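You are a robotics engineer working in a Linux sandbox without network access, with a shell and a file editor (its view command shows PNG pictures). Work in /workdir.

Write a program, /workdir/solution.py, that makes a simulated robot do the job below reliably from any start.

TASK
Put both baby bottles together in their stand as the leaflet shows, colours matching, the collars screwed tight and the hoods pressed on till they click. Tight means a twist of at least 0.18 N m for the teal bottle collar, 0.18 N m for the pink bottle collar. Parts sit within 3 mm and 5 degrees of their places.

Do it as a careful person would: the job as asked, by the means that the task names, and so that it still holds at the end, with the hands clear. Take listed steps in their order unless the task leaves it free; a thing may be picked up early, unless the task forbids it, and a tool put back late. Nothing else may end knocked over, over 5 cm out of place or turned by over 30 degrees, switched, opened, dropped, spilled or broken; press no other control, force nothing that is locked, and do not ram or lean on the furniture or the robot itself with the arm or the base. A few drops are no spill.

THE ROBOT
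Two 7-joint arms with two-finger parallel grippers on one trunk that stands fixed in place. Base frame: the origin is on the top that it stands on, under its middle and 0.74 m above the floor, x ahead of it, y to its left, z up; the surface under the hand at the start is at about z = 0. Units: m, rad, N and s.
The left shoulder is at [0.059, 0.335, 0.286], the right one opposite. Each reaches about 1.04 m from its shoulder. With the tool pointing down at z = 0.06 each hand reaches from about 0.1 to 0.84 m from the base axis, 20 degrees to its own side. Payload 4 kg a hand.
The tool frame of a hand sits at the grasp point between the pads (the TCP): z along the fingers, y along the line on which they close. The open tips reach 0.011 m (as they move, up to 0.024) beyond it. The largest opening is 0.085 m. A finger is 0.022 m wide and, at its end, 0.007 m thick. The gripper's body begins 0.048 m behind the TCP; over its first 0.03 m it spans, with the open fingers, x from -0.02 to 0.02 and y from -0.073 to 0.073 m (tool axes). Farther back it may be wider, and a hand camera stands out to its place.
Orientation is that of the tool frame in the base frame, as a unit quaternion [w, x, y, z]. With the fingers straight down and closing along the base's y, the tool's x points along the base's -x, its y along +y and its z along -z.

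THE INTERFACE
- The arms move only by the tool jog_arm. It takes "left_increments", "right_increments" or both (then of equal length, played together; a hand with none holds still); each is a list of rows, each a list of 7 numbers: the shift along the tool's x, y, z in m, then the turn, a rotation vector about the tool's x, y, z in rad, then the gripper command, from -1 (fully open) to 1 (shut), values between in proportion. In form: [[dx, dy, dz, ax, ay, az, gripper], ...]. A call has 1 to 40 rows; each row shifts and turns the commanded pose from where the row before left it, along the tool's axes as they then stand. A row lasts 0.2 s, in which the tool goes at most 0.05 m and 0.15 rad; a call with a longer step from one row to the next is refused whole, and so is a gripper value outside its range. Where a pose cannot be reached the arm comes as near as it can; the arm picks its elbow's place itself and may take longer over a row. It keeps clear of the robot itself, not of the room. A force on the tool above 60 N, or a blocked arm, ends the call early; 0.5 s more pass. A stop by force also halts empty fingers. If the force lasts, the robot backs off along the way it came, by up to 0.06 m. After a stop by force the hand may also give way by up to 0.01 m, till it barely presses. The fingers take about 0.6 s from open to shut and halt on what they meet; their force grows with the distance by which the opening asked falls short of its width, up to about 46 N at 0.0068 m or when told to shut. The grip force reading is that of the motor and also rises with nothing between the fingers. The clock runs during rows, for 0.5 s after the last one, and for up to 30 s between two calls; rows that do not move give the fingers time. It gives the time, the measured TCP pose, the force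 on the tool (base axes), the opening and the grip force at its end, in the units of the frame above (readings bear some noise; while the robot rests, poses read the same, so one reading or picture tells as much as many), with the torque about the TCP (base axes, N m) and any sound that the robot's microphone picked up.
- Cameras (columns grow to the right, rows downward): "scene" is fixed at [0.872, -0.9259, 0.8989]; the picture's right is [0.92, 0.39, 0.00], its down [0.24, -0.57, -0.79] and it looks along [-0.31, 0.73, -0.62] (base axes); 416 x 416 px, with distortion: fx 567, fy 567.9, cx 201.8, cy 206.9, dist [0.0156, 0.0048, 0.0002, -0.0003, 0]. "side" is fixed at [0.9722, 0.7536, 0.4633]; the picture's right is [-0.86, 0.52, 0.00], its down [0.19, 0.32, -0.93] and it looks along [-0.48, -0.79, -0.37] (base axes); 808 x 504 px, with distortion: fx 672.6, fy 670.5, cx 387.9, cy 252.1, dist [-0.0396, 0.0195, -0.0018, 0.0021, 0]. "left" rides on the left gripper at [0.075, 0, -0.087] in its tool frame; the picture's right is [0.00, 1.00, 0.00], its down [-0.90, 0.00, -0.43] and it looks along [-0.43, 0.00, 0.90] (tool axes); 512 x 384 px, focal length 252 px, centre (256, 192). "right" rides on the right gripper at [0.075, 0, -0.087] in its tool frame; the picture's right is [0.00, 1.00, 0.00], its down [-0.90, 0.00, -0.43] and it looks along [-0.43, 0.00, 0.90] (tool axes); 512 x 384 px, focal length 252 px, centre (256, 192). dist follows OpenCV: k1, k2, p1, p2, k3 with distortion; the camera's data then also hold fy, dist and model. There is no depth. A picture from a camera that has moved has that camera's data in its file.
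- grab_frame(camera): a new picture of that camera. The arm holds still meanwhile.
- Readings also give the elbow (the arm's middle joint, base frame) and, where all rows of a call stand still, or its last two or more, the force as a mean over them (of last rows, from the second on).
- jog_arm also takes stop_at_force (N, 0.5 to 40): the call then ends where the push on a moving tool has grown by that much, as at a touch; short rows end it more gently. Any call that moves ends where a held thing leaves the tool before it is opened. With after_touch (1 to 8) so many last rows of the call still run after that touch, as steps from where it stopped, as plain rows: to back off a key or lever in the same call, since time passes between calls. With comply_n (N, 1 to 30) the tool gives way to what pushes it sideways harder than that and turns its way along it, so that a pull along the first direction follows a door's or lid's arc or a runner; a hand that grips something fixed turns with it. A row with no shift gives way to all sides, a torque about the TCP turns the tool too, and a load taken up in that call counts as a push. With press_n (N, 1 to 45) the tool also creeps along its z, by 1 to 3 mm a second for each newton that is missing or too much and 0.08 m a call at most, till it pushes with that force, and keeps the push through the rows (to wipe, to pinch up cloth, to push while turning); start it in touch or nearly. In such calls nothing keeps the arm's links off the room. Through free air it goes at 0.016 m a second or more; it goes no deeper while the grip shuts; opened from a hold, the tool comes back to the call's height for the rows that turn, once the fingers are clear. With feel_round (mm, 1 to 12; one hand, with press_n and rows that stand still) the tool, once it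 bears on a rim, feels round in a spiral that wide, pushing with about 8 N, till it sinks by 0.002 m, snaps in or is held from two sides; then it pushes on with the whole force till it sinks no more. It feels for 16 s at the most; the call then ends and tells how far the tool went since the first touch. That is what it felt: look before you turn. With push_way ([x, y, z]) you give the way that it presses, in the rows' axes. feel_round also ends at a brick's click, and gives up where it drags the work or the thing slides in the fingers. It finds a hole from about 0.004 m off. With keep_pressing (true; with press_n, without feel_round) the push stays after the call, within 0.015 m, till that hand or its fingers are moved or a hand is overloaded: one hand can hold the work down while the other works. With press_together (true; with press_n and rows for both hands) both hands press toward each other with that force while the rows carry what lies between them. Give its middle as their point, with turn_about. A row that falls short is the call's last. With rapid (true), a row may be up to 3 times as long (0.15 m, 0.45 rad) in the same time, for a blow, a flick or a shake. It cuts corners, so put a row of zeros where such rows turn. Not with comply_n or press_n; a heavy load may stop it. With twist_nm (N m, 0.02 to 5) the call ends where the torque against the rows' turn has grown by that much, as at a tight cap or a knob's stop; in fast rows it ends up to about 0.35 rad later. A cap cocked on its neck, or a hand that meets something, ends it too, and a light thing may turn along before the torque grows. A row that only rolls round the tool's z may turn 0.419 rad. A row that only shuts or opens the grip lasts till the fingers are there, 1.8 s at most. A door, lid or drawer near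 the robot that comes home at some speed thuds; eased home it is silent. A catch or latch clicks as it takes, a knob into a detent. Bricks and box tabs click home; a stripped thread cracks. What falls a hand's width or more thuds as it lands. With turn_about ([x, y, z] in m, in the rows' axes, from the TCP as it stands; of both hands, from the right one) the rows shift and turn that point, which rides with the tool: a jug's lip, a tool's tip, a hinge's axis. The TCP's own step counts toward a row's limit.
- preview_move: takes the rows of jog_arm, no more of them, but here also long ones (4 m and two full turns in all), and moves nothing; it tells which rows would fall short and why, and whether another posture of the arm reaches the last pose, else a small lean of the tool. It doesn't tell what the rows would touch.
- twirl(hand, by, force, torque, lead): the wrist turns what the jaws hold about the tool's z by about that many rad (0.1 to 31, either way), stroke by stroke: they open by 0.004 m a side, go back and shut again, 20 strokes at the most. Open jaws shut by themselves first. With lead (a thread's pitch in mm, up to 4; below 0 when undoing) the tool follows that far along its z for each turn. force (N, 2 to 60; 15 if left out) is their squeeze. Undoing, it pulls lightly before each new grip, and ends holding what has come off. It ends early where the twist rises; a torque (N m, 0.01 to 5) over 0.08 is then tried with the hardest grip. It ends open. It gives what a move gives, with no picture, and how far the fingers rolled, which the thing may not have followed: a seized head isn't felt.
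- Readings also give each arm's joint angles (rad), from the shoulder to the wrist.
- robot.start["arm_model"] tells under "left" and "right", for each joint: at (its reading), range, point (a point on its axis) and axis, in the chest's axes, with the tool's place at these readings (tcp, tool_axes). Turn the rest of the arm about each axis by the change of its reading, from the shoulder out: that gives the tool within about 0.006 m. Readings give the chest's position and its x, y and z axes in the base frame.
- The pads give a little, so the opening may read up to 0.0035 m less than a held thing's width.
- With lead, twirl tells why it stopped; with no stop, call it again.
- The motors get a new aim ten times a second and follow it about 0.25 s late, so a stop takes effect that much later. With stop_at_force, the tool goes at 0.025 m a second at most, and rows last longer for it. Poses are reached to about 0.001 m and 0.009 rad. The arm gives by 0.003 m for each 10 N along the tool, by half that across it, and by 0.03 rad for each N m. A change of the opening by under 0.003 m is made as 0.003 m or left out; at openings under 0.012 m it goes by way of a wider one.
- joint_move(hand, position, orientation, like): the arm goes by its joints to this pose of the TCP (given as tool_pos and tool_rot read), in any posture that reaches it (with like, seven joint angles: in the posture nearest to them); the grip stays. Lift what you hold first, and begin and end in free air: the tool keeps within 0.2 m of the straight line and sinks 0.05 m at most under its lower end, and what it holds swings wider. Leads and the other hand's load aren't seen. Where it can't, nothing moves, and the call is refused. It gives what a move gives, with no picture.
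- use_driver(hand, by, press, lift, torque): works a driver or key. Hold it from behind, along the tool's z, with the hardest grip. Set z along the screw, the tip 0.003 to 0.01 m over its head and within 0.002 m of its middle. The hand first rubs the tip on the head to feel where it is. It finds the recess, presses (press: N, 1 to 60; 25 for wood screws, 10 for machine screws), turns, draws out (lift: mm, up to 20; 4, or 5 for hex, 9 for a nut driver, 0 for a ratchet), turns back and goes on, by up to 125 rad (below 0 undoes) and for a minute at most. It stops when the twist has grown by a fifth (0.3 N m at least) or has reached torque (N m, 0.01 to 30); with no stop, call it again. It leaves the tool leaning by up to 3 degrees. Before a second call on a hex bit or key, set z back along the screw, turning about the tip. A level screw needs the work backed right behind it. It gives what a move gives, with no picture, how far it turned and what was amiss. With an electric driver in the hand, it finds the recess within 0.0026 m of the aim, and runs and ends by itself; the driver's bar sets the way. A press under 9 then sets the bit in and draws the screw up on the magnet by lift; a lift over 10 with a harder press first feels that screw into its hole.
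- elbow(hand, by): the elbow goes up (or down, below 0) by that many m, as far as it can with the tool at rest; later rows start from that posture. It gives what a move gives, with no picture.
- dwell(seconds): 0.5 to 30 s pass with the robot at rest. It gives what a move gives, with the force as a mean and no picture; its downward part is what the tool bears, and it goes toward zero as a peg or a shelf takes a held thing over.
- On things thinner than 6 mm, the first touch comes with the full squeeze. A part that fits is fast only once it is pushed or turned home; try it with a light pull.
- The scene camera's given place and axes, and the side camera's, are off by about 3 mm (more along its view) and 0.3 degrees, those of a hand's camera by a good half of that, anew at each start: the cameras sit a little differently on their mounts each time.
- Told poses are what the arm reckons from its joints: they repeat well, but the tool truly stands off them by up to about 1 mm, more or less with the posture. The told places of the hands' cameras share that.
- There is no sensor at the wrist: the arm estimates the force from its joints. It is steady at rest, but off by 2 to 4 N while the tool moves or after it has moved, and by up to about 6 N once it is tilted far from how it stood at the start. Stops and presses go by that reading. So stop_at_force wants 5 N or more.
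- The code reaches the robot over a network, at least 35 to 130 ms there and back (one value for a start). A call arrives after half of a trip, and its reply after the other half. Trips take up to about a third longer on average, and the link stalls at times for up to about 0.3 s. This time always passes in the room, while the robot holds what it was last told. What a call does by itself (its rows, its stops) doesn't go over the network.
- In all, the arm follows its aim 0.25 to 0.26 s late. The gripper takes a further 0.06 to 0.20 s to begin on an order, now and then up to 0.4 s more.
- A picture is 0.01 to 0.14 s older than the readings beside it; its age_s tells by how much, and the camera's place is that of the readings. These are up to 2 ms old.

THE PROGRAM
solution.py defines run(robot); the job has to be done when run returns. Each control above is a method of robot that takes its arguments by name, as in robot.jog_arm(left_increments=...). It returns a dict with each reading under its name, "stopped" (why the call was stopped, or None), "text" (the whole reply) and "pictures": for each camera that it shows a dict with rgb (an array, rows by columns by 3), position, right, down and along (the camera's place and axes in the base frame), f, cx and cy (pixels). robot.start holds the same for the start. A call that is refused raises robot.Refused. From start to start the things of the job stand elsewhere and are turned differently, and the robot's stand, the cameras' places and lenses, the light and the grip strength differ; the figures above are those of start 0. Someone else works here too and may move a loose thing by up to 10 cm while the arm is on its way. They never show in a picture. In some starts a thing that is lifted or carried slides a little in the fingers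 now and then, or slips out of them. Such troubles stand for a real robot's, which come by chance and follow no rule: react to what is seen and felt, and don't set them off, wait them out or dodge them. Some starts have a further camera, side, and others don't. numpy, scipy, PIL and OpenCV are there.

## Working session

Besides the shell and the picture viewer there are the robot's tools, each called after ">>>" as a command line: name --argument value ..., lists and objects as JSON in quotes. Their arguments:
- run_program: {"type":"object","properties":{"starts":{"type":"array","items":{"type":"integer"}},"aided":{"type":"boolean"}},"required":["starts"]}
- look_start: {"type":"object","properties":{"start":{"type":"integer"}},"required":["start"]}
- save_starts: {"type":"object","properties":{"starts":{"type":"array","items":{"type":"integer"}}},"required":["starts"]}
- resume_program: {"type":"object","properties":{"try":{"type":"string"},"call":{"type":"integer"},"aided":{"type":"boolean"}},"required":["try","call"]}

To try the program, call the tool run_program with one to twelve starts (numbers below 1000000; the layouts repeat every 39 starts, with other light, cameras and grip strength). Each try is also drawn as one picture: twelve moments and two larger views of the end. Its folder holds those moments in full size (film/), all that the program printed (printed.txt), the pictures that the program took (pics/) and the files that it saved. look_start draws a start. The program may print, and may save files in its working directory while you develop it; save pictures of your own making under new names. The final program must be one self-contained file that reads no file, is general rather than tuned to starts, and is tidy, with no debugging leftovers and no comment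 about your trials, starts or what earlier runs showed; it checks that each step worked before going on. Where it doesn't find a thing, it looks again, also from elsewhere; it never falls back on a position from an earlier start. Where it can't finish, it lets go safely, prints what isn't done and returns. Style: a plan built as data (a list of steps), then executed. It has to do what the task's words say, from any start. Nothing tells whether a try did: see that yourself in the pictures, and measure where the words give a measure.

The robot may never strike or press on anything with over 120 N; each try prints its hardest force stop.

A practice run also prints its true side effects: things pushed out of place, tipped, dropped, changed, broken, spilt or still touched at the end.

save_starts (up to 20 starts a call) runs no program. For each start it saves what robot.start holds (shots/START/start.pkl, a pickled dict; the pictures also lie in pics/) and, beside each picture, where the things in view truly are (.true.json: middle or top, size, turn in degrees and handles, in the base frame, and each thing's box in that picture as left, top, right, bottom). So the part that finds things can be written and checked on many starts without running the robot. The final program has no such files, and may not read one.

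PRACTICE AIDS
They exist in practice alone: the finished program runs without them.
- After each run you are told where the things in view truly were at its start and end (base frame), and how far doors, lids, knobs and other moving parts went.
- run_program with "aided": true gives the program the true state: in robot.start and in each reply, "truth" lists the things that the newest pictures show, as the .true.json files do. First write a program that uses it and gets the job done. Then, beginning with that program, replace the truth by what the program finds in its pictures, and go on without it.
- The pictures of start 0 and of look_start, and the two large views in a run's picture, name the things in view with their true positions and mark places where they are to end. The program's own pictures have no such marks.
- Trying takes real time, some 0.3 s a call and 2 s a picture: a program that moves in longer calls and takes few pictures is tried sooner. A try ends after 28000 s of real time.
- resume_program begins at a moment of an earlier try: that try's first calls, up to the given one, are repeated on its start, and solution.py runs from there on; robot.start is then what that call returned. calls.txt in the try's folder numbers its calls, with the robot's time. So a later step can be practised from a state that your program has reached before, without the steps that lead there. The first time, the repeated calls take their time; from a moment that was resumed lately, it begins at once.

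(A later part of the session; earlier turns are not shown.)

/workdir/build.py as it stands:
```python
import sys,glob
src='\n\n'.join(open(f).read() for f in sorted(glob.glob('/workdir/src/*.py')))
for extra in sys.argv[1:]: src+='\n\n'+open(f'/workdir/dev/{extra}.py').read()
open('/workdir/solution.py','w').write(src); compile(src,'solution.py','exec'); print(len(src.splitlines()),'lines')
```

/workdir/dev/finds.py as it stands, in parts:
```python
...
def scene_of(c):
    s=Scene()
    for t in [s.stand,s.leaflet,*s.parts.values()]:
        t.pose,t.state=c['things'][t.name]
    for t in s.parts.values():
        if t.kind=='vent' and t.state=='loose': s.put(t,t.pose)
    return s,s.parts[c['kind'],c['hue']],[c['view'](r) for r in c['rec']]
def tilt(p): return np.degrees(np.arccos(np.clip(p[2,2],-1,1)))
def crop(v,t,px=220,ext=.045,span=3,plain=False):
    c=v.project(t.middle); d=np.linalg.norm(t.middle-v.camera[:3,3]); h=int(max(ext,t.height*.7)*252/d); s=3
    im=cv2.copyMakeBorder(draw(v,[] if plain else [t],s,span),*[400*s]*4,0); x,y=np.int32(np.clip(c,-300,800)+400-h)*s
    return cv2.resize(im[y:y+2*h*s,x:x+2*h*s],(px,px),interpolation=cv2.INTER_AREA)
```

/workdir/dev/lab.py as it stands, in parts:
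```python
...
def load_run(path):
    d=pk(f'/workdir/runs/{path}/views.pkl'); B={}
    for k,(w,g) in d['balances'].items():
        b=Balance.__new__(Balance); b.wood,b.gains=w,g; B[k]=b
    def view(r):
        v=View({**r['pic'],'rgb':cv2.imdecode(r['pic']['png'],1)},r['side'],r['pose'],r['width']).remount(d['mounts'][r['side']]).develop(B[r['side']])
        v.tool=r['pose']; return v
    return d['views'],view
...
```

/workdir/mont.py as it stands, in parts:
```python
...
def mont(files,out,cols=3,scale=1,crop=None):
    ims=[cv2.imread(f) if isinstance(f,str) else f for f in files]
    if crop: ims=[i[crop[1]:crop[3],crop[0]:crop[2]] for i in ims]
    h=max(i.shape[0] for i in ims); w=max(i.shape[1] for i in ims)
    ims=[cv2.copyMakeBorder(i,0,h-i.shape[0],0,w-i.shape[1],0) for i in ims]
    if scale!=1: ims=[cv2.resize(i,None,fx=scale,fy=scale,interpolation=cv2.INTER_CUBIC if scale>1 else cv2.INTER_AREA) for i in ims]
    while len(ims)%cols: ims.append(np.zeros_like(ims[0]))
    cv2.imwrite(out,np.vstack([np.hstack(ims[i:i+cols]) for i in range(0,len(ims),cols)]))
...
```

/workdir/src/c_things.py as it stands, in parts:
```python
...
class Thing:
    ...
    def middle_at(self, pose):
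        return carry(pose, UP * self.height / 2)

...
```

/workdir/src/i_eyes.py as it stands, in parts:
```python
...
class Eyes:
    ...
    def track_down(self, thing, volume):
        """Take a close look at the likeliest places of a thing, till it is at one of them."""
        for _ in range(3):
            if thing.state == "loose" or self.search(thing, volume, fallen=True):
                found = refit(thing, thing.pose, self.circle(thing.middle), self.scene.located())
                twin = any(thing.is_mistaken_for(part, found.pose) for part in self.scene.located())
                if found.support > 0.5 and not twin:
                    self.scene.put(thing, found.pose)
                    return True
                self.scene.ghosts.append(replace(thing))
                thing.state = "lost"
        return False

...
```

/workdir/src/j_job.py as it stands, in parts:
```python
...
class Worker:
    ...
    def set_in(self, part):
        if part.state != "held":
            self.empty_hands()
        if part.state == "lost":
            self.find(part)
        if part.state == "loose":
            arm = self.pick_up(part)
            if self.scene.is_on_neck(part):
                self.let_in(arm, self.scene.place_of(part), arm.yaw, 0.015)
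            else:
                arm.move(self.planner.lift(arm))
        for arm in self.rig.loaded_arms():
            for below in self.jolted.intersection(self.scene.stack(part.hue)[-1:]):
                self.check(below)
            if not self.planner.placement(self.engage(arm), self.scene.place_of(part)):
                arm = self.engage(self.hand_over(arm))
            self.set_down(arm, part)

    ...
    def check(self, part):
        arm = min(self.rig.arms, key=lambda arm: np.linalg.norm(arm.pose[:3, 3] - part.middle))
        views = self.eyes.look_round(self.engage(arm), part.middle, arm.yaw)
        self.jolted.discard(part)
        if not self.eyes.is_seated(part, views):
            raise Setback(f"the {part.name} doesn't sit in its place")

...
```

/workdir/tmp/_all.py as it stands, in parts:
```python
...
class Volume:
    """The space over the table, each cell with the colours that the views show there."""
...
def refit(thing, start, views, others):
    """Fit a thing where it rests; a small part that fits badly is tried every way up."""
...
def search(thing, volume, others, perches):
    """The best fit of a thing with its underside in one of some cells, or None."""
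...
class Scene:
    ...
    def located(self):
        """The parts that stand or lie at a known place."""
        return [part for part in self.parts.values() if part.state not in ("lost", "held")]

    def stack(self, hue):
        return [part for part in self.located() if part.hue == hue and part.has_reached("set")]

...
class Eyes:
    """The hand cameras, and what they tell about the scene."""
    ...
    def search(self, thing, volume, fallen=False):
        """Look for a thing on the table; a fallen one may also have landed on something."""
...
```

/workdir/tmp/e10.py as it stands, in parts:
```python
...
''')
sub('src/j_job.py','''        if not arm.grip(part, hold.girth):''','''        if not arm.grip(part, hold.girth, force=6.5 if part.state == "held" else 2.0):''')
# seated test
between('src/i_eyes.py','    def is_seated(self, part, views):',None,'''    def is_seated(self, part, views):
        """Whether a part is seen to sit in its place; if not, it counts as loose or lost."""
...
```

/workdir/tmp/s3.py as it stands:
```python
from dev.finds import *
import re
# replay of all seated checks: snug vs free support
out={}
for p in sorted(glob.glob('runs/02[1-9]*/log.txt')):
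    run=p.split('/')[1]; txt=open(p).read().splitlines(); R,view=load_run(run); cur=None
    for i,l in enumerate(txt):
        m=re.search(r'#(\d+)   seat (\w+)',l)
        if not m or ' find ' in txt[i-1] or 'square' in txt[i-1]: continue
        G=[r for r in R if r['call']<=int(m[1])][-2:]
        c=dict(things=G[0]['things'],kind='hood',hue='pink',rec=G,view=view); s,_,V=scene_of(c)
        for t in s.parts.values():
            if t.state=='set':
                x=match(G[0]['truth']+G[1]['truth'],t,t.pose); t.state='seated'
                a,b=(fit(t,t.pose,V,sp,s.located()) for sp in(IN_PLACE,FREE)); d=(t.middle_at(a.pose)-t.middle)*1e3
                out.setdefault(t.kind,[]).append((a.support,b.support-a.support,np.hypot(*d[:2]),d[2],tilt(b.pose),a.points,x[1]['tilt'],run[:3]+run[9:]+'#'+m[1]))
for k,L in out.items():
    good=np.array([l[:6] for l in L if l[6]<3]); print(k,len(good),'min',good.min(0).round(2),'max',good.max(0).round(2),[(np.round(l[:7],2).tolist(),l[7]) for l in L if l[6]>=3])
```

```bash
cd /workdir && cat dev/finds.py dev/lab.py dev/trace.py dev/butter.py dev/ev.sh dev/two.sh; cat src/a_geometry.py src/b_gripper.py
```

```text
"""replay of searches for fallen parts"""
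from dev.lab import *
import re
def cases(pattern='02[4-9]* 0[3-9]*'):
    for p in sorted(sum([glob.glob(f'/workdir/runs/{q}/log.txt') for q in pattern.split()],[])):
        run=p.split('/')[-2]; L=[(int(m[1]),m[2],m[3]) for m in re.finditer(r'#(\d+)   find (\w+) (\w+)',open(p).read())]
        if not L: continue
        R,view=load_run(run); seen=[]
        for call,hue,kind in L:
            G=[r for r in R if r['call']>call][:4]; T=[]
            for r in G: T+=[t for t in r['truth'] or [] if t not in T]
            things=G[0]['things']; t=make_part(kind,hue); last=things[t.name][0]
            key={'bottle':hue+' baby bottle','vent':'vent','nipple':'nipple','collar':hue+' bottle collar','hood':hue+' bottle hood'}[kind]
            known=[make_part(kind,h).middle_at(things[f'{h} {kind}'][0]) for h in HUES if h!=hue and things[f'{h} {kind}'][1]!='lost']
            X=[x for x in T if key in x['name'] and all(np.linalg.norm(k-x['centre'])>.02 for k in known)]
            if not X: continue
            x=X[-1]
            if any(k==t.name and np.linalg.norm(np.subtract(c,x['centre']))<.006 for k,c in seen): continue
            seen.append((t.name,x['centre']))
            yield dict(tag=f'{run[:3]}.{run[9:]}#{call}',kind=kind,hue=hue,true=x,last=last,things=things,rec=G,view=view)
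def scene_of(c):
    s=Scene()
    for t in [s.stand,s.leaflet,*s.parts.values()]:
        t.pose,t.state=c['things'][t.name]
    for t in s.parts.values():
        if t.kind=='vent' and t.state=='loose': s.put(t,t.pose)
    return s,s.parts[c['kind'],c['hue']],[c['view'](r) for r in c['rec']]
def tilt(p): return np.degrees(np.arccos(np.clip(p[2,2],-1,1)))
def crop(v,t,px=220,ext=.045,span=3,plain=False):
    c=v.project(t.middle); d=np.linalg.norm(t.middle-v.camera[:3,3]); h=int(max(ext,t.height*.7)*252/d); s=3
    im=cv2.copyMakeBorder(draw(v,[] if plain else [t],s,span),*[400*s]*4,0); x,y=np.int32(np.clip(c,-300,800)+400-h)*s
    return cv2.resize(im[y:y+2*h*s,x:x+2*h*s],(px,px),interpolation=cv2.INTER_AREA)
import sys,glob,time; sys.path.insert(0,'/workdir')
from mont import *
import types
_src='\n\n'.join(open(f).read() for f in sorted(glob.glob('/workdir/src/*.py')))
import os; _t=f'/workdir/tmp/_all{os.getpid()}.txt'; _f=open(_t,'w'); _f.write(_src); _f.close(); os.replace(_t,'/workdir/tmp/_all.py'); sys.path.insert(0,'/workdir/tmp')
from _all import *
np.set_printoptions(precision=3,suppress=True,linewidth=170)
def survey(s):
    d=pk(f'/workdir/data/survey_{s}.pkl')
    V=[View(v['pic'],v['side'],v['pose'],v['width']) for v in d['views']]
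    for side in('left','right'):
        g=Balance([v for v in V if v.side==side])
        for v in V:
            if v.side==side: v.develop(g)
    T={}
    for v in d['views']:
        for t in v['truth']: T[(t['name'],round(t['centre'][1],2))]=t
    return V,list(T.values())
def draw(view,things,scale=1,span=0,poses=None):
    im=cv2.resize(np.ascontiguousarray(view.rgb[:,:,::-1]),None,fx=scale,fy=scale,interpolation=cv2.INTER_CUBIC)
    for i,t in enumerate(things):
        pose=t.pose if poses is None else poses[i]
        if pose is None or not in_view(view,t,pose): continue
        for tr in traces(t,pose,view):
            tr=tr.only((sample(view.open,tr.pixels)>.99)&t.shown(pose,tr.points)) if len(tr.points) else tr
            if not len(tr.points): continue
            for p in tr.pixels: cv2.circle(im,tuple(np.int32((p+.5)*scale)),1 if scale>1 else 0,(0,0,255),-1)
            if span:
                o,c=find_edges(tr,view,span)
                for p,w in zip(tr.pixels+tr.normals*o[:,None],c):
                    if w>.3: cv2.circle(im,tuple(np.int32((p+.5)*scale)),1,(0,255,0),-1)
    return im
def crops(V,t,size=90,scale=3,span=3):
    out=[]
    for v in V:
        c=v.project(t.middle)
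        if not in_view(v,t,t.pose): continue
        im=cv2.copyMakeBorder(draw(v,[t],scale,span),*[400*scale]*4,0)
        x,y=np.int32((c+400-size/2)*scale); cr=im[y:y+size*scale,x:x+size*scale]
        if cr.shape[:2]==(size*scale,)*2: out.append(cr)
    return out
def match(T,t,pose):
    c=t.middle_at(pose); hue=t.name.split()[0]
    key={'stand':'stand','leaflet':'leaflet','bottle':hue+' baby bottle','vent':'vent','nipple':'nipple','collar':hue+' bottle collar','hood':hue+' bottle hood'}[t.kind]
    c2=[x for x in T if key in x['name']]
    if not c2: return np.full(3,999.),{'tilt':-1}
    x=min(c2,key=lambda x:np.linalg.norm(np.array(x['centre'])[:2]-c[:2]))
    e=(c-x['centre'])*1000
    if not t.solids: e[2]=np.degrees(wrapped(np.arctan2(pose[1,0],pose[0,0])-np.radians(x['yaw']-90*(t.kind=='leaflet'))))
    return e,x
def load_run(path):
    d=pk(f'/workdir/runs/{path}/views.pkl'); B={}
    for k,(w,g) in d['balances'].items():
        b=Balance.__new__(Balance); b.wood,b.gains=w,g; B[k]=b
    def view(r):
        v=View({**r['pic'],'rgb':cv2.imdecode(r['pic']['png'],1)},r['side'],r['pose'],r['width']).remount(d['mounts'][r['side']]).develop(B[r['side']])
        v.tool=r['pose']; return v
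    return d['views'],view
def all_surveys():
    out={s:None for s in range(39)}
    for p in sorted(glob.glob('/workdir/runs/*/views.pkl')):
        run=p.split('/')[-2]; s=int(run.split('start')[1])
        if s>=39 and s not in out: out[s]=run
    return out
_survey=survey
def survey(s):
    if s<39: return _survey(s)
    f=f'/workdir/data/survey_{s}.pkl'
    if not os.path.exists(f):
        R=pk(f'/workdir/runs/{all_surveys()[s]}/views.pkl')['views'][:10]
        pickle.dump(dict(views=[dict(pic={**r['pic'],'rgb':cv2.imdecode(r['pic']['png'],1)},side=r['side'],pose=r['pose'],width=r['width'],truth=r['truth']) for r in R]),open(f,'wb'))
    return _survey(s)
import pickle
# ---- development hooks: log to a file, record every view
import pickle, time, traceback
LOG=open('log.txt','w'); TRUTH={}; RIG=[None]; VIEWS=[]
def log(*a):
    t=RIG[0].reply.get('time_s',0) if RIG[0] else 0
    with np.printoptions(precision=3,suppress=True,linewidth=200): print(f'{t:6.1f} #{CALLS[0]}',*a,file=LOG,flush=True)
CALLS=[0]
class Spy:
    def __init__(s,r): s._r=r; s.start=r.start; s.Refused=r.Refused
    def __getattr__(s,n):
        f=getattr(s._r,n)
        def g(**k):
            r=f(**k); CALLS[0]+=1
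            if r.get('truth'): TRUTH['now']=r['truth']
            h=[l for l in r.get('text','').splitlines() if 'heard' in l]
            if h: log('   HEARD',h)
            if r.get('stopped') and 'as much as was asked' not in r['stopped']: log('   STOP',r['stopped'][:200])
            return r
        return g
KEY={'stand':'stand','leaflet':'leaflet','bottle':'%s baby bottle','vent':'vent','nipple':'nipple','collar':'%s bottle collar','hood':'%s bottle hood'}
def true_of(t,pose):
    k=KEY[t.kind]; k=k%t.hue if '%' in k else k
    c=t.middle_at(pose); L=[x for x in TRUTH.get('now',[]) if k in x['name']]
    return min(L,key=lambda x:np.linalg.norm(np.array(x['centre'])-c)) if L else None
def err(t,pose=None):
    pose=t.pose if pose is None else pose
    x=true_of(t,pose); tilt=np.degrees(angle_between(pose[:3,2],UP))
    if x is None: return f'at {t.middle_at(pose)} tilt {tilt:.0f}'
    e=(t.middle_at(pose)-x['centre'])*1000
    return f"err {e[0]:.1f} {e[1]:.1f} {e[2] if t.solids else 0:.1f} tilt {tilt:.0f}/{x['tilt']}"
def wrap(cls,name,before=None,after=None):
    raw=cls.__dict__[name]; f=getattr(cls,name)
    def g(*a,**k):
        if before: before(*a,**k)
        t0=time.process_time()
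        r=f(*a,**k)
        if after: after(r,*a,**k)
        return r
    setattr(cls,name,staticmethod(g) if isinstance(raw,staticmethod) else g)
FITS=[]
_fit=fit
def fit(*a,**k):
    r=_fit(*a,**k); FITS.append(r); del FITS[:-100]; return r
def sups(n): return ' '.join(f'{f.support:.2f}' for f in FITS[-n:])
_init=Rig.__init__
def _rig(s,robot): _init(s,robot); RIG[0]=s
Rig.__init__=_rig
_sb=Setback.__init__
def _setback(s,m): _sb(s,m); log('SETBACK',m,'|',sups(3),[(a.width,float(a.reading('grasp_force'))) for a in RIG[0].arms])
Setback.__init__=_setback
_view=View.__init__
def _v(s,picture,side,tool,width):
    _view(s,picture,side,tool,width); a=[a for a in RIG[0].arms if a.side==side][0]
    ok,jpg=cv2.imencode('.png',picture['rgb'])
    VIEWS.append(dict(call=CALLS[0],side=side,pic={**{k:v for k,v in picture.items() if k!='rgb'},'png':jpg},pose=tool,width=width,truth=TRUTH.get('now'),load=a.load and (a.load.kind,a.load.hue,a.seat,a.girth),other=(RIG[0].other(a).pose,RIG[0].other(a).width),
      things={t.name:(t.pose,t.state) for t in [W[0].scene.stand,W[0].scene.leaflet,*W[0].scene.parts.values()]}))
View.__init__=_v
W=[None]
wrap(Worker,'__init__',after=lambda r,s,robot:W.__setitem__(0,s))
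def hold_text(m):
    y,l=yaw_and_lean(m.pose); return f'op {(m.opening-m.hold.girth)*1e3:.0f} {m.arm.side} yaw {np.degrees(y):.0f} lean {np.degrees(np.linalg.norm(l)):.0f} rows {len(m.path)}'
wrap(Eyes,'survey',after=lambda r,s:log('survey',{k:(m*1000).round(1) for k,m in s.mounts.items()},[t.name for t in s.scene.parts.values() if t.pose is None]))
wrap(Eyes,'confirm',after=lambda r,s,t,v:log('  confirm',t.name,len(v),err(t),sups(2)))
OLD=[None]
wrap(Eyes,'measure_load',before=lambda a,v:(OLD.__setitem__(0,a.seat),FITS.clear()),after=lambda r,a,v:log('  in hand',len(v),err(a.load),'unmoved %.2f best %.2f of %d'%(FITS[2].support,max(f.support for f in FITS[3:]),len(FITS)-3),err(a.load,max(FITS[3:],key=lambda f:f.support).pose),'w',a.width,'gf',a.reading('grasp_force'),*([] if OLD[0] is a.seat else ['SLID',((a.seat-OLD[0])[:3,3]*1000).round(1),'%.0f deg'%np.degrees(angle_between(a.seat[:3,2],OLD[0][:3,2]))])))
Q=[0]
wrap(Arm,'square_up',before=lambda s:Q.__setitem__(0,s.joints),after=lambda r,s:(Q[0]!=s.joints).any() and log('  square',s.side,Q[0].round(1),s.joints.round(1)))
wrap(Worker,'hand_over',before=lambda s,a:log('  HANDOVER',a.side))
wrap(Worker,'empty_hands',before=lambda s:[log('  ASIDE',a.side) for a in s.rig.arms if a.load])
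wrap(Arm,'feel_round',after=lambda r,s:log('  feel round: foot z %.1f'%(s.load.pose[2,3]*1000),s.reading('force')))
wrap(Eyes,'track_down',after=lambda r,s,t,v:log('  track',r,len(s.scene.ghosts),'ghosts'))
wrap(Arm,'grip',after=lambda r,s,p,g,force=2:(force>2 or p.state=='held') and log('  grip',r,s.width,s.reading('grasp_force')))
wrap(Eyes,'review',after=lambda r,s,v:r and log('  gone',[p.name for p in r]))
wrap(Worker,'stroke',after=lambda r,a,p:log('  stroke',p,'z %.1f sunk %.1f twist %.2f'%(r[0]*1e3,r[1]*1e3,r[2]),'w',a.width,a.joints.round(1)))
wrap(Eyes,'find',before=lambda s,t,p:log('  find',t.name),after=lambda r,s,t,p:log('  found',t.state,t.middle,err(t)))
wrap(Eyes,'sight_stack',after=lambda r,s,h,v:log('  stack',(r*1000).round(1),sups(1),*[err(p,shifted(p.pose,r)) for p in s.scene.stack(h)[-1:]]))
wrap(Eyes,'is_seated',after=lambda r,s,p,v:log('  seat',r,sups(2),'%.0f'%FITS[-1].points,'fit',err(p,FITS[-1].pose),'off',((p.middle_at(FITS[-1].pose)-p.middle_at(s.scene.place_of(p)))*1000).round(1)))
wrap(Planner,'nudge',after=lambda r,s,p,a:log('  NUDGE',r[0].arm.side,r[0].pose[:3,3],r[1][:3,3],np.degrees(yaw_and_lean(r[1])[1])))
wrap(Planner,'grasp',after=lambda r,s,p,a:r and log('  grasp',hold_text(r),'girth',r.hold.girth,'slant',round(np.degrees(angle_between(-r.pose[:3,2],p.pose[:3,2])))))
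wrap(Worker,'lower_onto',before=lambda a,p,y,h:log('  lower',a.side,'slant %.0f'%np.degrees(np.arccos(-a.seat[2,2]))))
wrap(Arm,'feel_towards',after=lambda r,s,g,**k:log('  feel short %.1f'%(r*1000),'F',s.reading('force'),*(['foot z %.1f'%(s.load.pose[2,3]*1000)] if s.load else [])))
def _play(r,s,poses,**k):
    if 'press_n' in k: log('  press',k['press_n'],'z %.1f'%(s.pose[2,3]*1000),'F',s.reading('force'),'T',s.reading('wrist_torque'),'w',s.width,'j7 %.2f'%s.joints[6],r or '')
wrap(Arm,'play',after=_play)
for n in('set_in','screw_tight','press_on'): wrap(Worker,n,before=lambda s,p,n=n:log(n.upper(),p.name,p.state))
_run=run
def run(robot):
    try: _run(Spy(robot))
    except Exception: log(traceback.format_exc()); print(traceback.format_exc()[-600:])
    finally:
        for t in W[0].scene.parts.values(): log('FINAL',t.name,t.state)
        log('END cpu %.0f'%time.process_time())
        e=W[0].eyes
        pickle.dump(dict(views=VIEWS,mounts=e.mounts,balances={k:(b.wood,b.gains) for k,b in e.balances.items()}),open('views.pkl','wb'))
# dev: let each part fall once on its way to the stand (stands for a slip)
BR=[None]; DROPPED={}
_thr=Planner.threshold
def _drop(s,arm,pose,top):
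    if BR[0] is None: BR[0]=np.random.default_rng(int(abs(s.rig.robot.start['left_tool_pos'][0])*1e4)+7)
    path=_thr(s,arm,pose,top); part=arm.load
    if DROPPED.get(part,0)>=DROPS.get(part.kind,1): return path
    DROPPED[part]=DROPPED.get(part,0)+1
    path=path+glide(path[-1],shifted(pose,UP*(max(SEATS[part.kind].clear,.1)-SEATS[part.kind].home)))*(BR[0].random()<.25)
    k=int(BR[0].integers(0,len(path))); part.pose=path[k]@arm.seat
    rows=arm.rows((path+path[-1:]*3)[:k+3])[:40]
    for r in rows[k:]: r[6]=max(1-2*(arm.girth+.014)/.085,-1)
    log('  DROP',part.name,'row',k,'of',len(path),part.middle)
    s.rig.reply=s.rig.robot.jog_arm(**{arm.side+'_increments':rows}); arm.asked=min(arm.girth+.014,.085)
    arm.follow_load(); raise Setback('did not drop')
Planner.threshold=_drop
DROPS={}
#!/bin/bash
# ev.sh RUN [pattern]: the eventful lines of a log
grep -E "${2:-DROP|SETBACK|found|HANDOVER|NUDGE|ASIDE|SLID|gone|feel round|STOP|Error}" runs/$1/log.txt | cut -c1-${W:-150} | sed -e 's/ | [0-9. ]*\[(.*//' -e 's/  */ /g' | uniq -f2 -c | sed 's/^ *1 / /'
#!/bin/bash
# two.sh module starts... : run on 2 CPUs
m=$1; shift; a=(); b=(); i=0
for s in "$@"; do if (( i++ % 2 )); then b+=($s); else a+=($s); fi; done
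export OMP_NUM_THREADS=1 OPENBLAS_NUM_THREADS=1
timeout 560 python3 -m $m ${a[@]} > tmp/fa.txt 2>&1 & timeout 560 python3 -m $m ${b[@]} > tmp/fb.txt 2>&1; wait
cat tmp/fa.txt tmp/fb.txt | cut -c1-400 | head -${N:-60}
"""Assemble two baby bottles in their stand: bottles, vents, nipples, collars, hoods.

Every part is a body of revolution. The hand cameras find it by its colour and fit its
outline, a small planner picks a grasp that is clear of everything else, and each step
of the plan is checked by sight, feel or sound before the next one begins.
"""
import heapq
from collections import Counter
from contextlib import suppress
from dataclasses import dataclass, field, replace
from functools import lru_cache
from itertools import islice, product

import cv2
import numpy as np
from scipy.spatial import cKDTree
from scipy.spatial.distance import cdist
from scipy.spatial.transform import Rotation

UP = np.array([0.0, 0.0, 1.0])
MM = 0.001


# ---------------------------------------------------------------- geometry

def unit(v):
    v = np.asarray(v, float)
    return v / max(np.linalg.norm(v), 1e-12)


def turn(vector):
    """The rotation matrix of a rotation vector."""
    return cv2.Rodrigues(np.asarray(vector, float))[0]


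def turn_vector(matrix):
    return Rotation.from_matrix(matrix).as_rotvec()


def angle_between(a, b):
    return float(np.arccos(np.clip(unit(a) @ unit(b), -1, 1)))


def swing(a, b):
    """The rotation vector of the shortest turn from direction a to direction b."""
    axis = np.cross(a, b)
    if np.linalg.norm(axis) < 1e-9:
        axis = np.cross(a, np.roll(np.abs(a), 1) + [0.1, 0.0, 0.0])
    return unit(axis) * angle_between(a, b)


def frame(position=(0, 0, 0), rotation=np.eye(3)):
    pose = np.eye(4)
    pose[:3, :3], pose[:3, 3] = rotation, position
    return pose


def inverse(pose):
    return frame(-pose[:3, :3].T @ pose[:3, 3], pose[:3, :3].T)


def carry(pose, points):
    """Points given in a frame, expressed in that frame's parent."""
    return np.asarray(points) @ pose[:3, :3].T + pose[:3, 3]


def shifted(pose, shift):
    return frame(pose[:3, 3] + shift, pose[:3, :3])


def backed(pose, distance):
    """A tool pose drawn back along its own fingers."""
    return shifted(pose, -distance * pose[:3, 2])


def standing(foot, axis=UP):
    """The pose of a body of revolution with its foot and axis as given."""
    return frame(foot, turn(swing(UP, unit(axis))))


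def tool_pose(position, yaw, lean=(0, 0, 0)):
    """Fingers down, turned by yaw about the vertical, then leant by a rotation vector."""
    return frame(position, turn(lean) @ turn(UP * yaw) @ np.diag([-1.0, 1.0, -1.0]))


def yaw_and_lean(pose):
    lean = swing(-UP, pose[:3, 2])
    side = turn(-lean) @ pose[:3, 1]
    return float(np.arctan2(-side[0], side[1])), lean


def wrapped(angle):
    return (angle + np.pi) % (2 * np.pi) - np.pi
# ---------------------------------------------------------------- the gripper

FULL_OPENING = 0.085


def reach(width):
    """How far the fingertips stand beyond the TCP at this opening."""
    return np.sqrt(0.0575 ** 2 - (width / 2 - 0.0057) ** 2) - 0.033


def slab(near, far):
    """The corners of a solid between two rectangles, each (x0, x1, y0, y1, z) in mm."""
    return np.array([[(x, y, end[4]) for y in end[2:4] for x in end[:2]]
                     for end in (near, far)]).reshape(8, 3) * MM


def finger_slabs(width):
    """Pads, finger links and palm in the tool's frame."""
    pad, tip = width / 2 / MM, reach(width) / MM
    heel = (-14, 14, pad + 1, pad + 33, tip - 45)
    one = [slab((-11, 11, pad, pad + 9, tip), (-11, 11, pad, pad + 17, tip - 36)),
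           slab((-13, 13, pad + 1, pad + 15, tip - 34), heel),
           slab((-19, 19, pad + 1, pad + 33, tip - 42), (-19, 19, 8, 74, -85))]
    palm = slab((-20, 20, -30, 30, -48), (-37, 37, -42, 42, -78))
    return one + [corners * [1, -1, 1] for corners in one] + [palm]


def wrist_slabs():
    """The gripper's base, the camera and the wrist in the tool's frame."""
    return [slab((-55, 38, -42, 42, -83), (-45, 38, -42, 42, -145)),
            slab((68, 97, -45, 45, -84), (35, 97, -50, 50, -130)),
            slab((-45, 80, -50, 50, -142), (-45, 80, -50, 50, -165)),
            slab((-42, 42, -42, 42, -190), (-45, 45, -45, 45, -310))]


def lattice(corners, spacing):
    """Points that fill a slab."""
    cube = corners.reshape(2, 2, 2, 3)
    for axis in range(3):
        length = np.linalg.norm(np.diff(cube, axis=axis), axis=-1).max()
        weights = np.linspace([1, 0], [0, 1], 2 + int(length / spacing))
        cube = np.moveaxis(np.tensordot(weights, cube, (1, axis)), 0, axis)
    return cube.reshape(-1, 3)


@lru_cache(maxsize=64)
def hand_balls(width):
    """Balls (x, y, z, radius) that cover the hand, more amply the farther from its tips."""
    points = np.vstack([lattice(corners, 0.012) for corners in finger_slabs(width)]
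                       + [lattice(corners, 0.03) for corners in wrist_slabs()])
    return np.c_[points, np.minimum(0.002 + 0.08 * (reach(width) - points[:, 2]), 0.012)]
```

```bash
cd /workdir && sed -i "s|^for k,L in out.items():|for k,L in out.items():\n    print('   low',[(round(l[0],2),round(l[5]),l[7]) for l in sorted(L)[:6]])|" tmp/s3.py && time python3 -m tmp.s3
```

```text
   low [(np.float64(0.66), 112, '0231002#43'), (np.float64(0.69), 119, '0241011#90'), (np.float64(0.69), 121, '0251011#84'), (np.float64(0.72), 123, '0241013#77'), (np.float64(0.75), 132, '0241010#107'), (np.float64(0.76), 133, '0231008#40')]
bottle 24 min [  0.66  -0.02   0.29  -2.26   0.07 111.94] max [  0.9    0.02   1.95   0.76   1.39 155.99] []
   low [(np.float64(0.87), 124, '0241013#196'), (np.float64(0.9), 123, '0231009#134'), (np.float64(0.92), 124, '0231008#108'), (np.float64(0.92), 129, '0241010#274'), (np.float64(0.92), 129, '0231002#138'), (np.float64(0.92), 126, '0231008#133')]
vent 23 min [  0.87  -0.01   0.21  -1.04   0.1  122.56] max [  0.95   0.02   2.37   1.04   2.22 134.85] []
   low [(np.float64(0.27), 35, '0231008#287'), (np.float64(0.79), 101, '0251014#546'), (np.float64(0.81), 102, '0251011#350'), (np.float64(0.83), 105, '0241011#345'), (np.float64(0.83), 107, '0251012#415'), (np.float64(0.83), 105, '0231000#142')]
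nipple 21 min [ 0.27 -0.01  0.3  -0.43  0.07 34.99] max [  0.92   0.04   2.43   1.01   4.35 117.25] []
   low [(np.float64(0.37), 67, '0231008#278'), (np.float64(0.84), 147, '0251013#546'), (np.float64(0.86), 151, '0231002#246'), (np.float64(0.86), 153, '0251014#745'), (np.float64(0.87), 150, '0251013#656'), (np.float64(0.88), 157, '0251012#471')]
collar 18 min [  0.84  -0.01   0.06  -1.57   0.55 146.63] max [  0.95   0.04   2.3    0.53  11.37 169.16] [([0.37, 0.59, 1.86, 2.05, 16.33, 66.79, 16.0], '0231008#278')]
   low [(np.float64(0.64), 102, '0231008#749'), (np.float64(0.64), 102, '0231000#329'), (np.float64(0.64), 103, '0251013#1198'), (np.float64(0.68), 109, '0241010#969'), (np.float64(0.71), 114, '0231000#366'), (np.float64(0.71), 114, '0231009#384')]
hood 13 min [  0.64  -0.02   0.61  -0.93   0.12 101.84] max [  0.87   0.04   1.79   1.1    1.11 138.94] []
real	0m9.712s
user	0m8.831s
sys	0m0.624s
```

```bash
cd /workdir && grep -nE "#(29[0-9]|3[0-4][0-9]) " runs/025_start1014/log.txt | cut -c1-170 | head -40; cat tmp/f3.py; cat dev/ed.py
```

```text
122: 455.8 #294   seat True 0.93 133 fit err 0.6 -0.2 0.4 tilt 1/0 off [ 0.1 -1.   0.9]
123: 455.8 #294 SET_IN pink nipple loose
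124: 455.8 #294   grasp op 20 left yaw 180 lean 0 rows 8 girth 0.032 slant 0
125: 459.7 #298   confirm pink nipple 2 err 0.2 -0.7 0.1 tilt 0/0 0.87 0.89
126: 459.7 #298   grasp op 20 left yaw -180 lean 0 rows 4 girth 0.032 slant 0
127: 461.6 #300   confirm pink nipple 3 err 0.1 -0.6 0.1 tilt 0/0 0.83 0.76
128: 465.5 #302   feel short 0.6 F [1.6 4.9 1.9]
129: 468.2 #304   DROP pink nipple row 6 of 8 [0.436 0.116 0.166]
130: 470.9 #305 SETBACK the pink nipple slipped out of the fingers | 0.83 0.83 0.76 [(0.0461, 0.1), (0.0612, 0.1)]
131: 475.9 #310 SET_IN pink nipple lost
132: 475.9 #310   find pink nipple
133: 485.2 #318   seat False 0.02 5 fit err -104.0 -85.6 116.2 tilt 3/111 off [-0.8 -1.2  0.2]
134: 496.3 #326   track False 1 ghosts
135: 526.4 #343   square left [ 0.2  0.2  0.6  1.5 -0.1  1.4  0.2] [-0.5  0.2 -0.2  1.5  0.   1.4 -0. ]
from dev.finds import *
import _all as A
ims=[]
for c in cases():
    if c['tag'][4:] not in sys.argv[1:]: continue
    s,t,V=scene_of(c); spot=t.middle_at(c['last']); e=Eyes.__new__(Eyes); e.scene=s
    G=A.guesses
    def g(*a):
        r=G(*a); print(c['tag'],c['true']['centre'],c['true']['tilt'],'spot',spot)
        for sc,p in r[:6]:
            f=rest(t,p,V,s.located()); print('  %.2f'%sc,t.middle_at(p),round(tilt(p)),'-> %.2f %d'%(f.support,f.points),t.middle_at(f.pose),round(tilt(f.pose)))
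        return r
    A.guesses=g; print(e.search(t,Volume(V,spot[:2]-.22,spot[:2]+.22,.17),True)); A.guesses=G
    t.pose=standing(np.array(c['true']['centre'])-UP*t.height/2); ims+=[crop(v,t,200,.06,plain=True) for v in V]
mont(ims,'tmp/m.png',4)
def sub(p,a,b):
    p='/workdir/'+p; s=open(p).read(); assert s.count(a)==1,(p,s.count(a),a); open(p,'w').write(s.replace(a,b))
def between(p,a,b,new):
    p='/workdir/'+p; s=open(p).read(); i=s.index(a); j=s.index(b,i) if b else len(s); open(p,'w').write(s[:i]+new+s[j:])
```

```bash
cd /workdir && sed -n 135,150p runs/025_start1014/log.txt | cut -c1-170; cat > tmp/g1.py <<'E'
from dev.finds import *
R,view=load_run('025_start1014')
G=[r for r in R if 310<r['call']<=326]
c=dict(things=G[0]['things'],kind='nipple',hue='pink',rec=G,view=view); s,t,V=scene_of(c)
x=[x for r in G for x in r['truth'] if 'nipple' in x['name'] and x['centre'][1]>0][-1]; print(x['centre'],x['tilt'])
t.state='loose'
spot=np.array([.436,.116,.166]); e=Eyes.__new__(Eyes); e.scene=s
print(e.search(t,Volume(V[:4],spot[:2]-.22,spot[:2]+.22,.17),True),t.middle,tilt(t.pose))
f=refit(t,t.pose,V[4:],s.located()); print(f.support,f.points,t.middle_at(f.pose),tilt(f.pose))
t.pose=f.pose
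mont([crop(v,t,220,.05) for v in V]+[crop(v,t,220,.05,plain=True) for v in V[4:]],'tmp/m.png',4)
E
python3 -m tmp.g1
```

```text
 526.4 #343   square left [ 0.2  0.2  0.6  1.5 -0.1  1.4  0.2] [-0.5  0.2 -0.2  1.5  0.   1.4 -0. ]
 535.0 #351   track True 1 ghosts
 535.0 #351   found loose [ 0.444 -0.158  0.028] err -0.7 -1.3 2.3 tilt 17/19
 535.0 #351   grasp op 20 right yaw -90 lean 17 rows 7 girth 0.032 slant 0
 538.8 #355   confirm pink nipple 2 err -1.0 -0.8 2.2 tilt 17/19 0.08 0.81
 538.8 #355   grasp op 20 right yaw -94 lean 17 rows 4 girth 0.032 slant 0
 541.5 #357   confirm pink nipple 3 err -0.9 -0.6 1.5 tilt 18/19 0.00 0.83
 545.4 #359   feel short 0.7 F [-1.6 -0.1  0.1]
 553.1 #366   seat True 0.94 130 fit err -0.0 -0.0 0.8 tilt 0/0 off [-0.8  0.3  1.3]
 558.1 #370   confirm stand 2 err -0.3 -1.1 0.0 tilt 0/0 0.97 0.97
 558.1 #370   stack [-0.   0.5 -0. ] 0.85 err 0.6 -0.9 -0.5 tilt 0/0
 560.9 #371   lower right slant 0
 565.9 #374   feel short 3.4 F [-1.5 -0.3  6.3] foot z 107.4
 571.7 #380   seat True 0.87 112 fit err -0.8 -0.9 1.4 tilt 0/0 off [-0.4  0.4  1.4]
 571.7 #380 SET_IN teal nipple loose
 571.7 #380   grasp op 20 right yaw -106 lean 19 rows 8 girth 0.032 slant 0
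[0.521, 0.169, 0.012] 111
True [0.538 0.165 0.021] 111.07912046711984
0.6337798895252506 152.74095337558538 [0.521 0.168 0.013] 109.70835243747528
```

View /workdir/tmp/m.png

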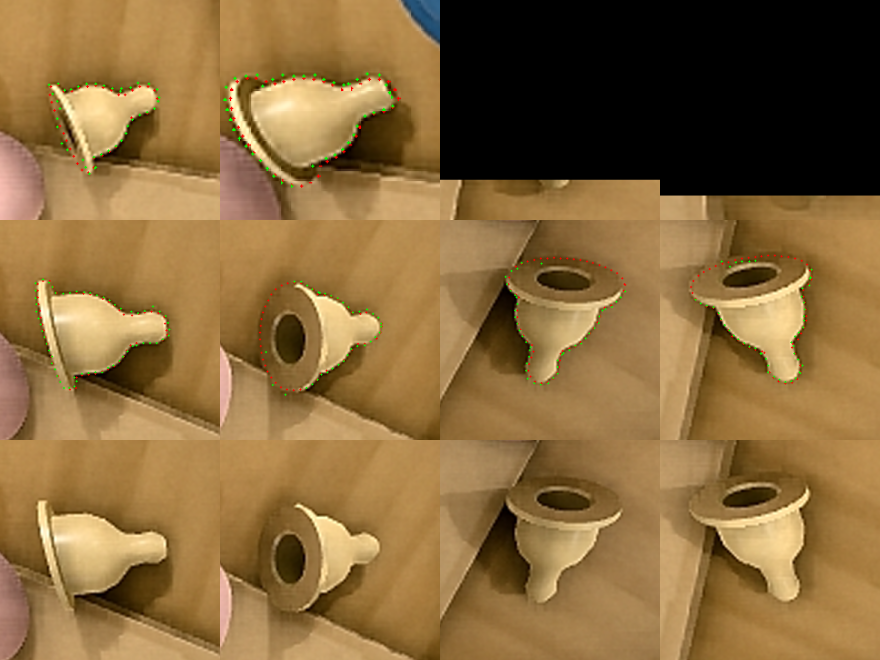

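```bash
cd /workdir && cp -r src src_ctx6 && python3 - <<'E'
from dev.ed import *
sub('src/j_job.py','''            for below in self.jolted.intersection(self.scene.stack(part.hue)[-1:]):
                self.check(below)
''','''            for below in self.scene.stack(part.hue)[-1:]:
                if below in self.jolted and below.state == "seated":
                    self.check(below)
''')
sub('src/i_eyes.py','found.support > 0.5 and not twin','found.support > 0.45 and not twin')
E
cat dev/fake.py; time dev/two.sh dev.fake $(seq 0 38) | sort -n
```

```text
"""kinematic fake robot: planner check over all layouts"""
from dev.lab import *
import _all as A, tools, pickle, os, traceback
FOUND=pk('/workdir/data/found.pkl')
class Fake:
    Refused=RuntimeError
    def __init__(s,n):
        s.start=tools.start(n); s.r={k:v for k,v in s.start.items() if k not in('pictures','arm_model')}; s.t=0; s.w=None
        chest=frame(s.start['chest position'],np.array(s.start['chest axes']).T)
        s.ch={k:Chain(s.start['arm_model'][k],chest) for k in('left','right')}
        s.q={k:np.array(s.start[k+'_joint angles']) for k in s.ch}; s.sync(); s.start={**s.start,**s.r}
    def sync(s):
        for k in s.ch:
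            T=s.ch[k].forward(s.q[k])[0]; x,y,z,w=Rotation.from_matrix(T[:3,:3]).as_quat()
            s.r[k+'_tool_pos']=T[:3,3]; s.r[k+'_tool_rot']=[w,x,y,z]; s.r[k+'_joint angles']=s.q[k]
        s.r['stopped']=None; s.r['text']='snap'; s.r['time_s']=s.t
        return dict(s.r)
    def jog_arm(s,**k):
        for side in s.ch:
            rows=k.get(side+'_increments')
            if not rows: continue
            T=s.ch[side].forward(s.q[side])[0]
            for r in rows:
                assert np.linalg.norm(r[:3])<=.0501 and (np.linalg.norm(r[3:6])<=.1501 or (np.linalg.norm(r[3:5])<1e-3 and abs(r[5])<.419)),r
                T=T@frame(r[:3],turn(r[3:6])); q=s.q[side]
                for _ in range(20):
                    tool,points,axes=s.ch[side].forward(q)
                    e=np.r_[T[:3,3]-tool[:3,3],turn_vector(T[:3,:3]@tool[:3,:3].T)]
                    if np.abs(e).max()<1e-4: break
                    J=np.vstack([np.cross(axes,tool[:3,3]-points).T,axes.T])
                    q=np.clip(q+J.T@np.linalg.solve(J@J.T+1e-4*np.eye(6),e),*s.ch[side].limits.T)
                s.q[side]=q
            w=(1-rows[-1][6])/2*.085; gf=0
            for p in s.w.scene.parts.values():
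                if p.pose is not None and p.gap(carry(T,np.array([[0,0,z] for z in(0,.01,.02)]))).min()<0 and w<s.girth and s.gripping==side:
                    w,gf=s.girth,10
            if s.r[side+'_grasp_force']>5 and w<s.r[side+'_grip_width']: w,gf=s.r[side+'_grip_width'],10
            s.r[side+'_grip_width']=w; s.r[side+'_grasp_force']=gf
        s.t+=.2*len(rows or k['left_increments'])+.5
        return s.sync()
    def joint_move(s,hand,position,orientation,like):
        ch=s.ch[hand]; T=ch.forward(s.q[hand])[0]; q=np.array(like)
        for _ in range(60):
            tool,points,axes=ch.forward(q); J=np.vstack([np.cross(axes,tool[:3,3]-points).T,axes.T])
            e=np.r_[T[:3,3]-tool[:3,3],turn_vector(T[:3,:3]@tool[:3,:3].T)]; P=np.linalg.pinv(J)
            q=q+.5*P@e+(np.eye(7)-P@J)@(like-q)*.2
        s.q[hand]=wrapped(q); return s.sync()
    def elbow(s,hand,by):
        ch=s.ch[hand]; q=s.q[hand]; T=ch.forward(q)[0]
        for _ in range(60):
            tool,points,axes=ch.forward(q); J=np.vstack([np.cross(axes,tool[:3,3]-points).T,axes.T])
            e=np.r_[T[:3,3]-tool[:3,3],turn_vector(T[:3,:3]@tool[:3,:3].T)]
            g=np.r_[np.cross(axes[:3],points[3]-points[:3])[:,2],np.zeros(4)]; P=np.linalg.pinv(J)
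            q=q+P@e+(np.eye(7)-P@J)@g*.5
        s.q[hand]=q; return s.sync()
def clutter(n,scene):
    f=f'/workdir/data/clutter_{n}.pkl'
    if os.path.exists(f): scene.clutter=pk(f); return
    V,_=survey(n); scene.map_clutter(V); pickle.dump(scene.clutter,open(f,'wb'))
def setup(n,verbose=False):
    r=Fake(n); w=Worker(r); r.w=w; sc=w.scene; e=w.eyes
    e.look=lambda arm:None
    class NoView:
        camera=np.eye(4)
        def hide(s,*a): pass
    e.photograph=lambda arm:NoView()
    def ml(arm,views): w.notes.append('NOWATCH '+arm.load.name) if len(views)<2 else None
    e.measure_load=ml; w.notes=[]
    r.gripping=None; r.girth=0
    for a in w.rig.arms:
        def grip(part,girth,force=2,a=a):
            r.gripping,r.girth=a.side,girth; x=Arm.grip(a,part,girth); r.gripping=None; return x
        a.grip=grip
    e.confirm=lambda t,v:None
    e.sight_stack=lambda h,v:np.zeros(3)
    def seated(part,views): part.state='seated'; return True
    e.is_seated=seated
    e.sweep(SURVEYS[0])
    for t in [sc.leaflet,sc.stand,*sc.parts.values()]:
        if t.name in FOUND[n]['poses']: sc.put(t,FOUND[n]['poses'][t.name])
    sc.sort_twins(); clutter(n,sc)
    return r,w
def trial(n,verbose=False):
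    t0=time.time(); r,w=setup(n); notes=w.notes; stuck=set()
    g=w.planner.grasp
    def grasp(p,a,*x,**k):
        m=g(p,a,*x,**k)
        if not m: return m
        y,l=yaw_and_lean(m.pose); sl=np.degrees(angle_between(-m.pose[:3,2],p.pose[:3,2]))
        if len(a)==1 and (sl>20 or verbose): notes.append(f'{p.name[0]}{p.kind}:{m.arm.side[0]} sl{sl:.0f} ln{np.degrees(np.linalg.norm(l)):.0f} op{(m.opening-m.hold.girth)*1e3:.0f}')
        return m
    w.planner.grasp=grasp
    th=w.planner.threshold
    def thr(arm,pose,top):
        p=th(arm,pose,top); hz=w.scene.hazard(arm.load.middle_at(p[-1]@arm.seat)); m=sight_margin(p[-1],w.planner.balls(arm),top)
        if hz>.5 or m<.18: notes.append(f'{arm.load.kind} hz{hz:.1f} m{m:.2f}')
        return p
    w.planner.threshold=thr
    h=w.hand_over
    def ho(a):
        p=a.load; b=h(a); notes.append(f'HANDOVER sl{np.degrees(np.arccos(-b.seat[2,2])):.0f} hz{w.scene.hazard(p.middle):.1f} ln{np.degrees(np.arccos(-a.pose[2,2])):.0f}/{np.degrees(np.arccos(-b.pose[2,2])):.0f}'); return b
    w.hand_over=ho
    for step in PLAN:
        part=w.scene.parts[step.kind,step.hue]
        if step.hue in stuck or (part.has_reached(step.outcome)): continue
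        if part.pose is None: part.pose,part.state=w.scene.place_of(part),'seated'; continue
        try:
            if step.action=='screw_tight':
                arm,foot=w.stack_top(part); w.hover_over(arm,foot+UP*.037,.06); part.state='fastened'
            else: getattr(w,step.action)(part)
        except Setback as x:
            notes.append(f'**{step}: {x}'); stuck.add(step.hue)
            for a in w.rig.arms: a.load=None
            w.recover()
    print(n,'t%.0f cpu%.0f'%(r.t,time.time()-t0),'; '.join(notes),flush=True)
if __name__=='__main__':
    for n in (map(int,sys.argv[1:]) if sys.argv[1:] else range(39)):
        try: trial(n)
        except Exception: print(n,traceback.format_exc()[-700:])
0 t385 cpu16 
1 t385 cpu17 tnipple:r sl24 ln9 op20
2 t380 cpu16 
3 t413 cpu19 
4 t382 cpu16 pbottle:l sl56 ln5 op20; bottle hz0.2 m0.15
5 t388 cpu16 
6 t410 cpu17 
7 t430 cpu58 hood hz0.2 m0.15; thood:r sl24 ln12 op20
8 t392 cpu17 
9 t401 cpu15 pbottle:l sl90 ln2 op20; HANDOVER sl0 hz0.0 ln46/44
10 t408 cpu16 pbottle:l sl90 ln7 op20; HANDOVER sl0 hz0.0 ln46/44; phood:l sl24 ln10 op20
11 t398 cpu16 tnipple:l sl24 ln6 op20; phood:l sl36 ln23 op20
12 t392 cpu16 nipple hz0.5 m0.24; collar hz0.5 m0.24; phood:l sl24 ln8 op20
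13 t395 cpu15 
14 t435 cpu17 pbottle:l sl90 ln7 op20; HANDOVER sl0 hz0.0 ln46/44; hood hz0.6 m0.30
15 t420 cpu29 
16 t469 cpu70 tbottle:r sl90 ln9 op20; HANDOVER sl0 hz0.1 ln46/44
17 t408 cpu23 pbottle:l sl90 ln3 op20; HANDOVER sl0 hz0.0 ln46/46; thood:r sl24 ln13 op20
18 t379 cpu15 
19 t412 cpu17 pbottle:l sl90 ln12 op20; HANDOVER sl0 hz0.0 ln46/44
20 t385 cpu17 bottle hz0.5 m0.25; vent hz0.5 m0.22; nipple hz0.5 m0.24; collar hz0.5 m0.24; phood:l sl24 ln13 op20; hood hz0.5 m0.24
21 t406 cpu16 tbottle:r sl90 ln1 op20; HANDOVER sl0 hz0.0 ln46/44; tnipple:r sl36 ln15 op20
22 t407 cpu19 pbottle:l sl90 ln28 op20; HANDOVER sl0 hz0.0 ln46/44; pcollar:l sl24 ln9 op20
23 t415 cpu17 pbottle:l sl90 ln5 op20; HANDOVER sl0 hz0.0 ln46/44
24 t402 cpu16 tnipple:r sl24 ln5 op20
25 t385 cpu15 
26 t379 cpu14 
27 t409 cpu17 bottle hz0.9 m0.23; vent hz0.6 m0.31; nipple hz0.6 m0.22; collar hz1.0 m0.24; collar hz0.7 m0.24; hood hz0.6 m0.22
28 t380 cpu17 tbottle:r sl56 ln6 op20; bottle hz0.1 m0.15
29 t429 cpu22 tbottle:r sl105 ln20 op20; HANDOVER sl0 hz0.0 ln46/59; tnipple:r sl36 ln17 op20; thood:r sl36 ln21 op20
30 t385 cpu15 
31 t433 cpu16 bottle hz0.7 m0.23; vent hz0.7 m0.25; collar hz0.6 m0.26
32 t424 cpu58 pbottle:l sl105 ln16 op20; HANDOVER sl0 hz0.0 ln46/59; tcollar:r sl24 ln14 op20; collar hz0.5 m0.21; thood:r sl46 ln34 op20; hood hz1.1 m0.26
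33 t386 cpu16 
34 t420 cpu16 pbottle:l sl90 ln4 op20; HANDOVER sl0 hz0.0 ln46/44
35 t380 cpu16 thood:r sl24 ln18 op20
36 t378 cpu15 
37 t423 cpu41 vent hz0.7 m0.26; nipple hz0.6 m0.24; tnipple:r sl24 ln6 op20
38 t391 cpu18 
real	7m1.984s
user	13m30.969s
sys	0m0.405s
```

```bash
cd /workdir && python3 build.py trace && ls runs | tail -50 | tr '\n' ' '
```

```text
2269 lines
013_start22 013_start23 013_start24 013_start25 013_start26 013_start27 014_start28 014_start29 014_start30 014_start31 014_start32 014_start33 014_start34 014_start35 014_start36 014_start37 014_start38 015_start0 016_start0 017_start1 017_start11 017_start4 017_start9 018_start1 019_start1 019_start11 019_start22 019_start9 020_start1 021_start1000 021_start1001 021_start1002 021_start1003 021_start1004 021_start1005 021_start1006 021_start1007 022_start1000 023_start1000 023_start1002 023_start1008 023_start1009 024_start1010 024_start1011 024_start1012 024_start1013 025_start1011 025_start1012 025_start1013 025_start1014 
```

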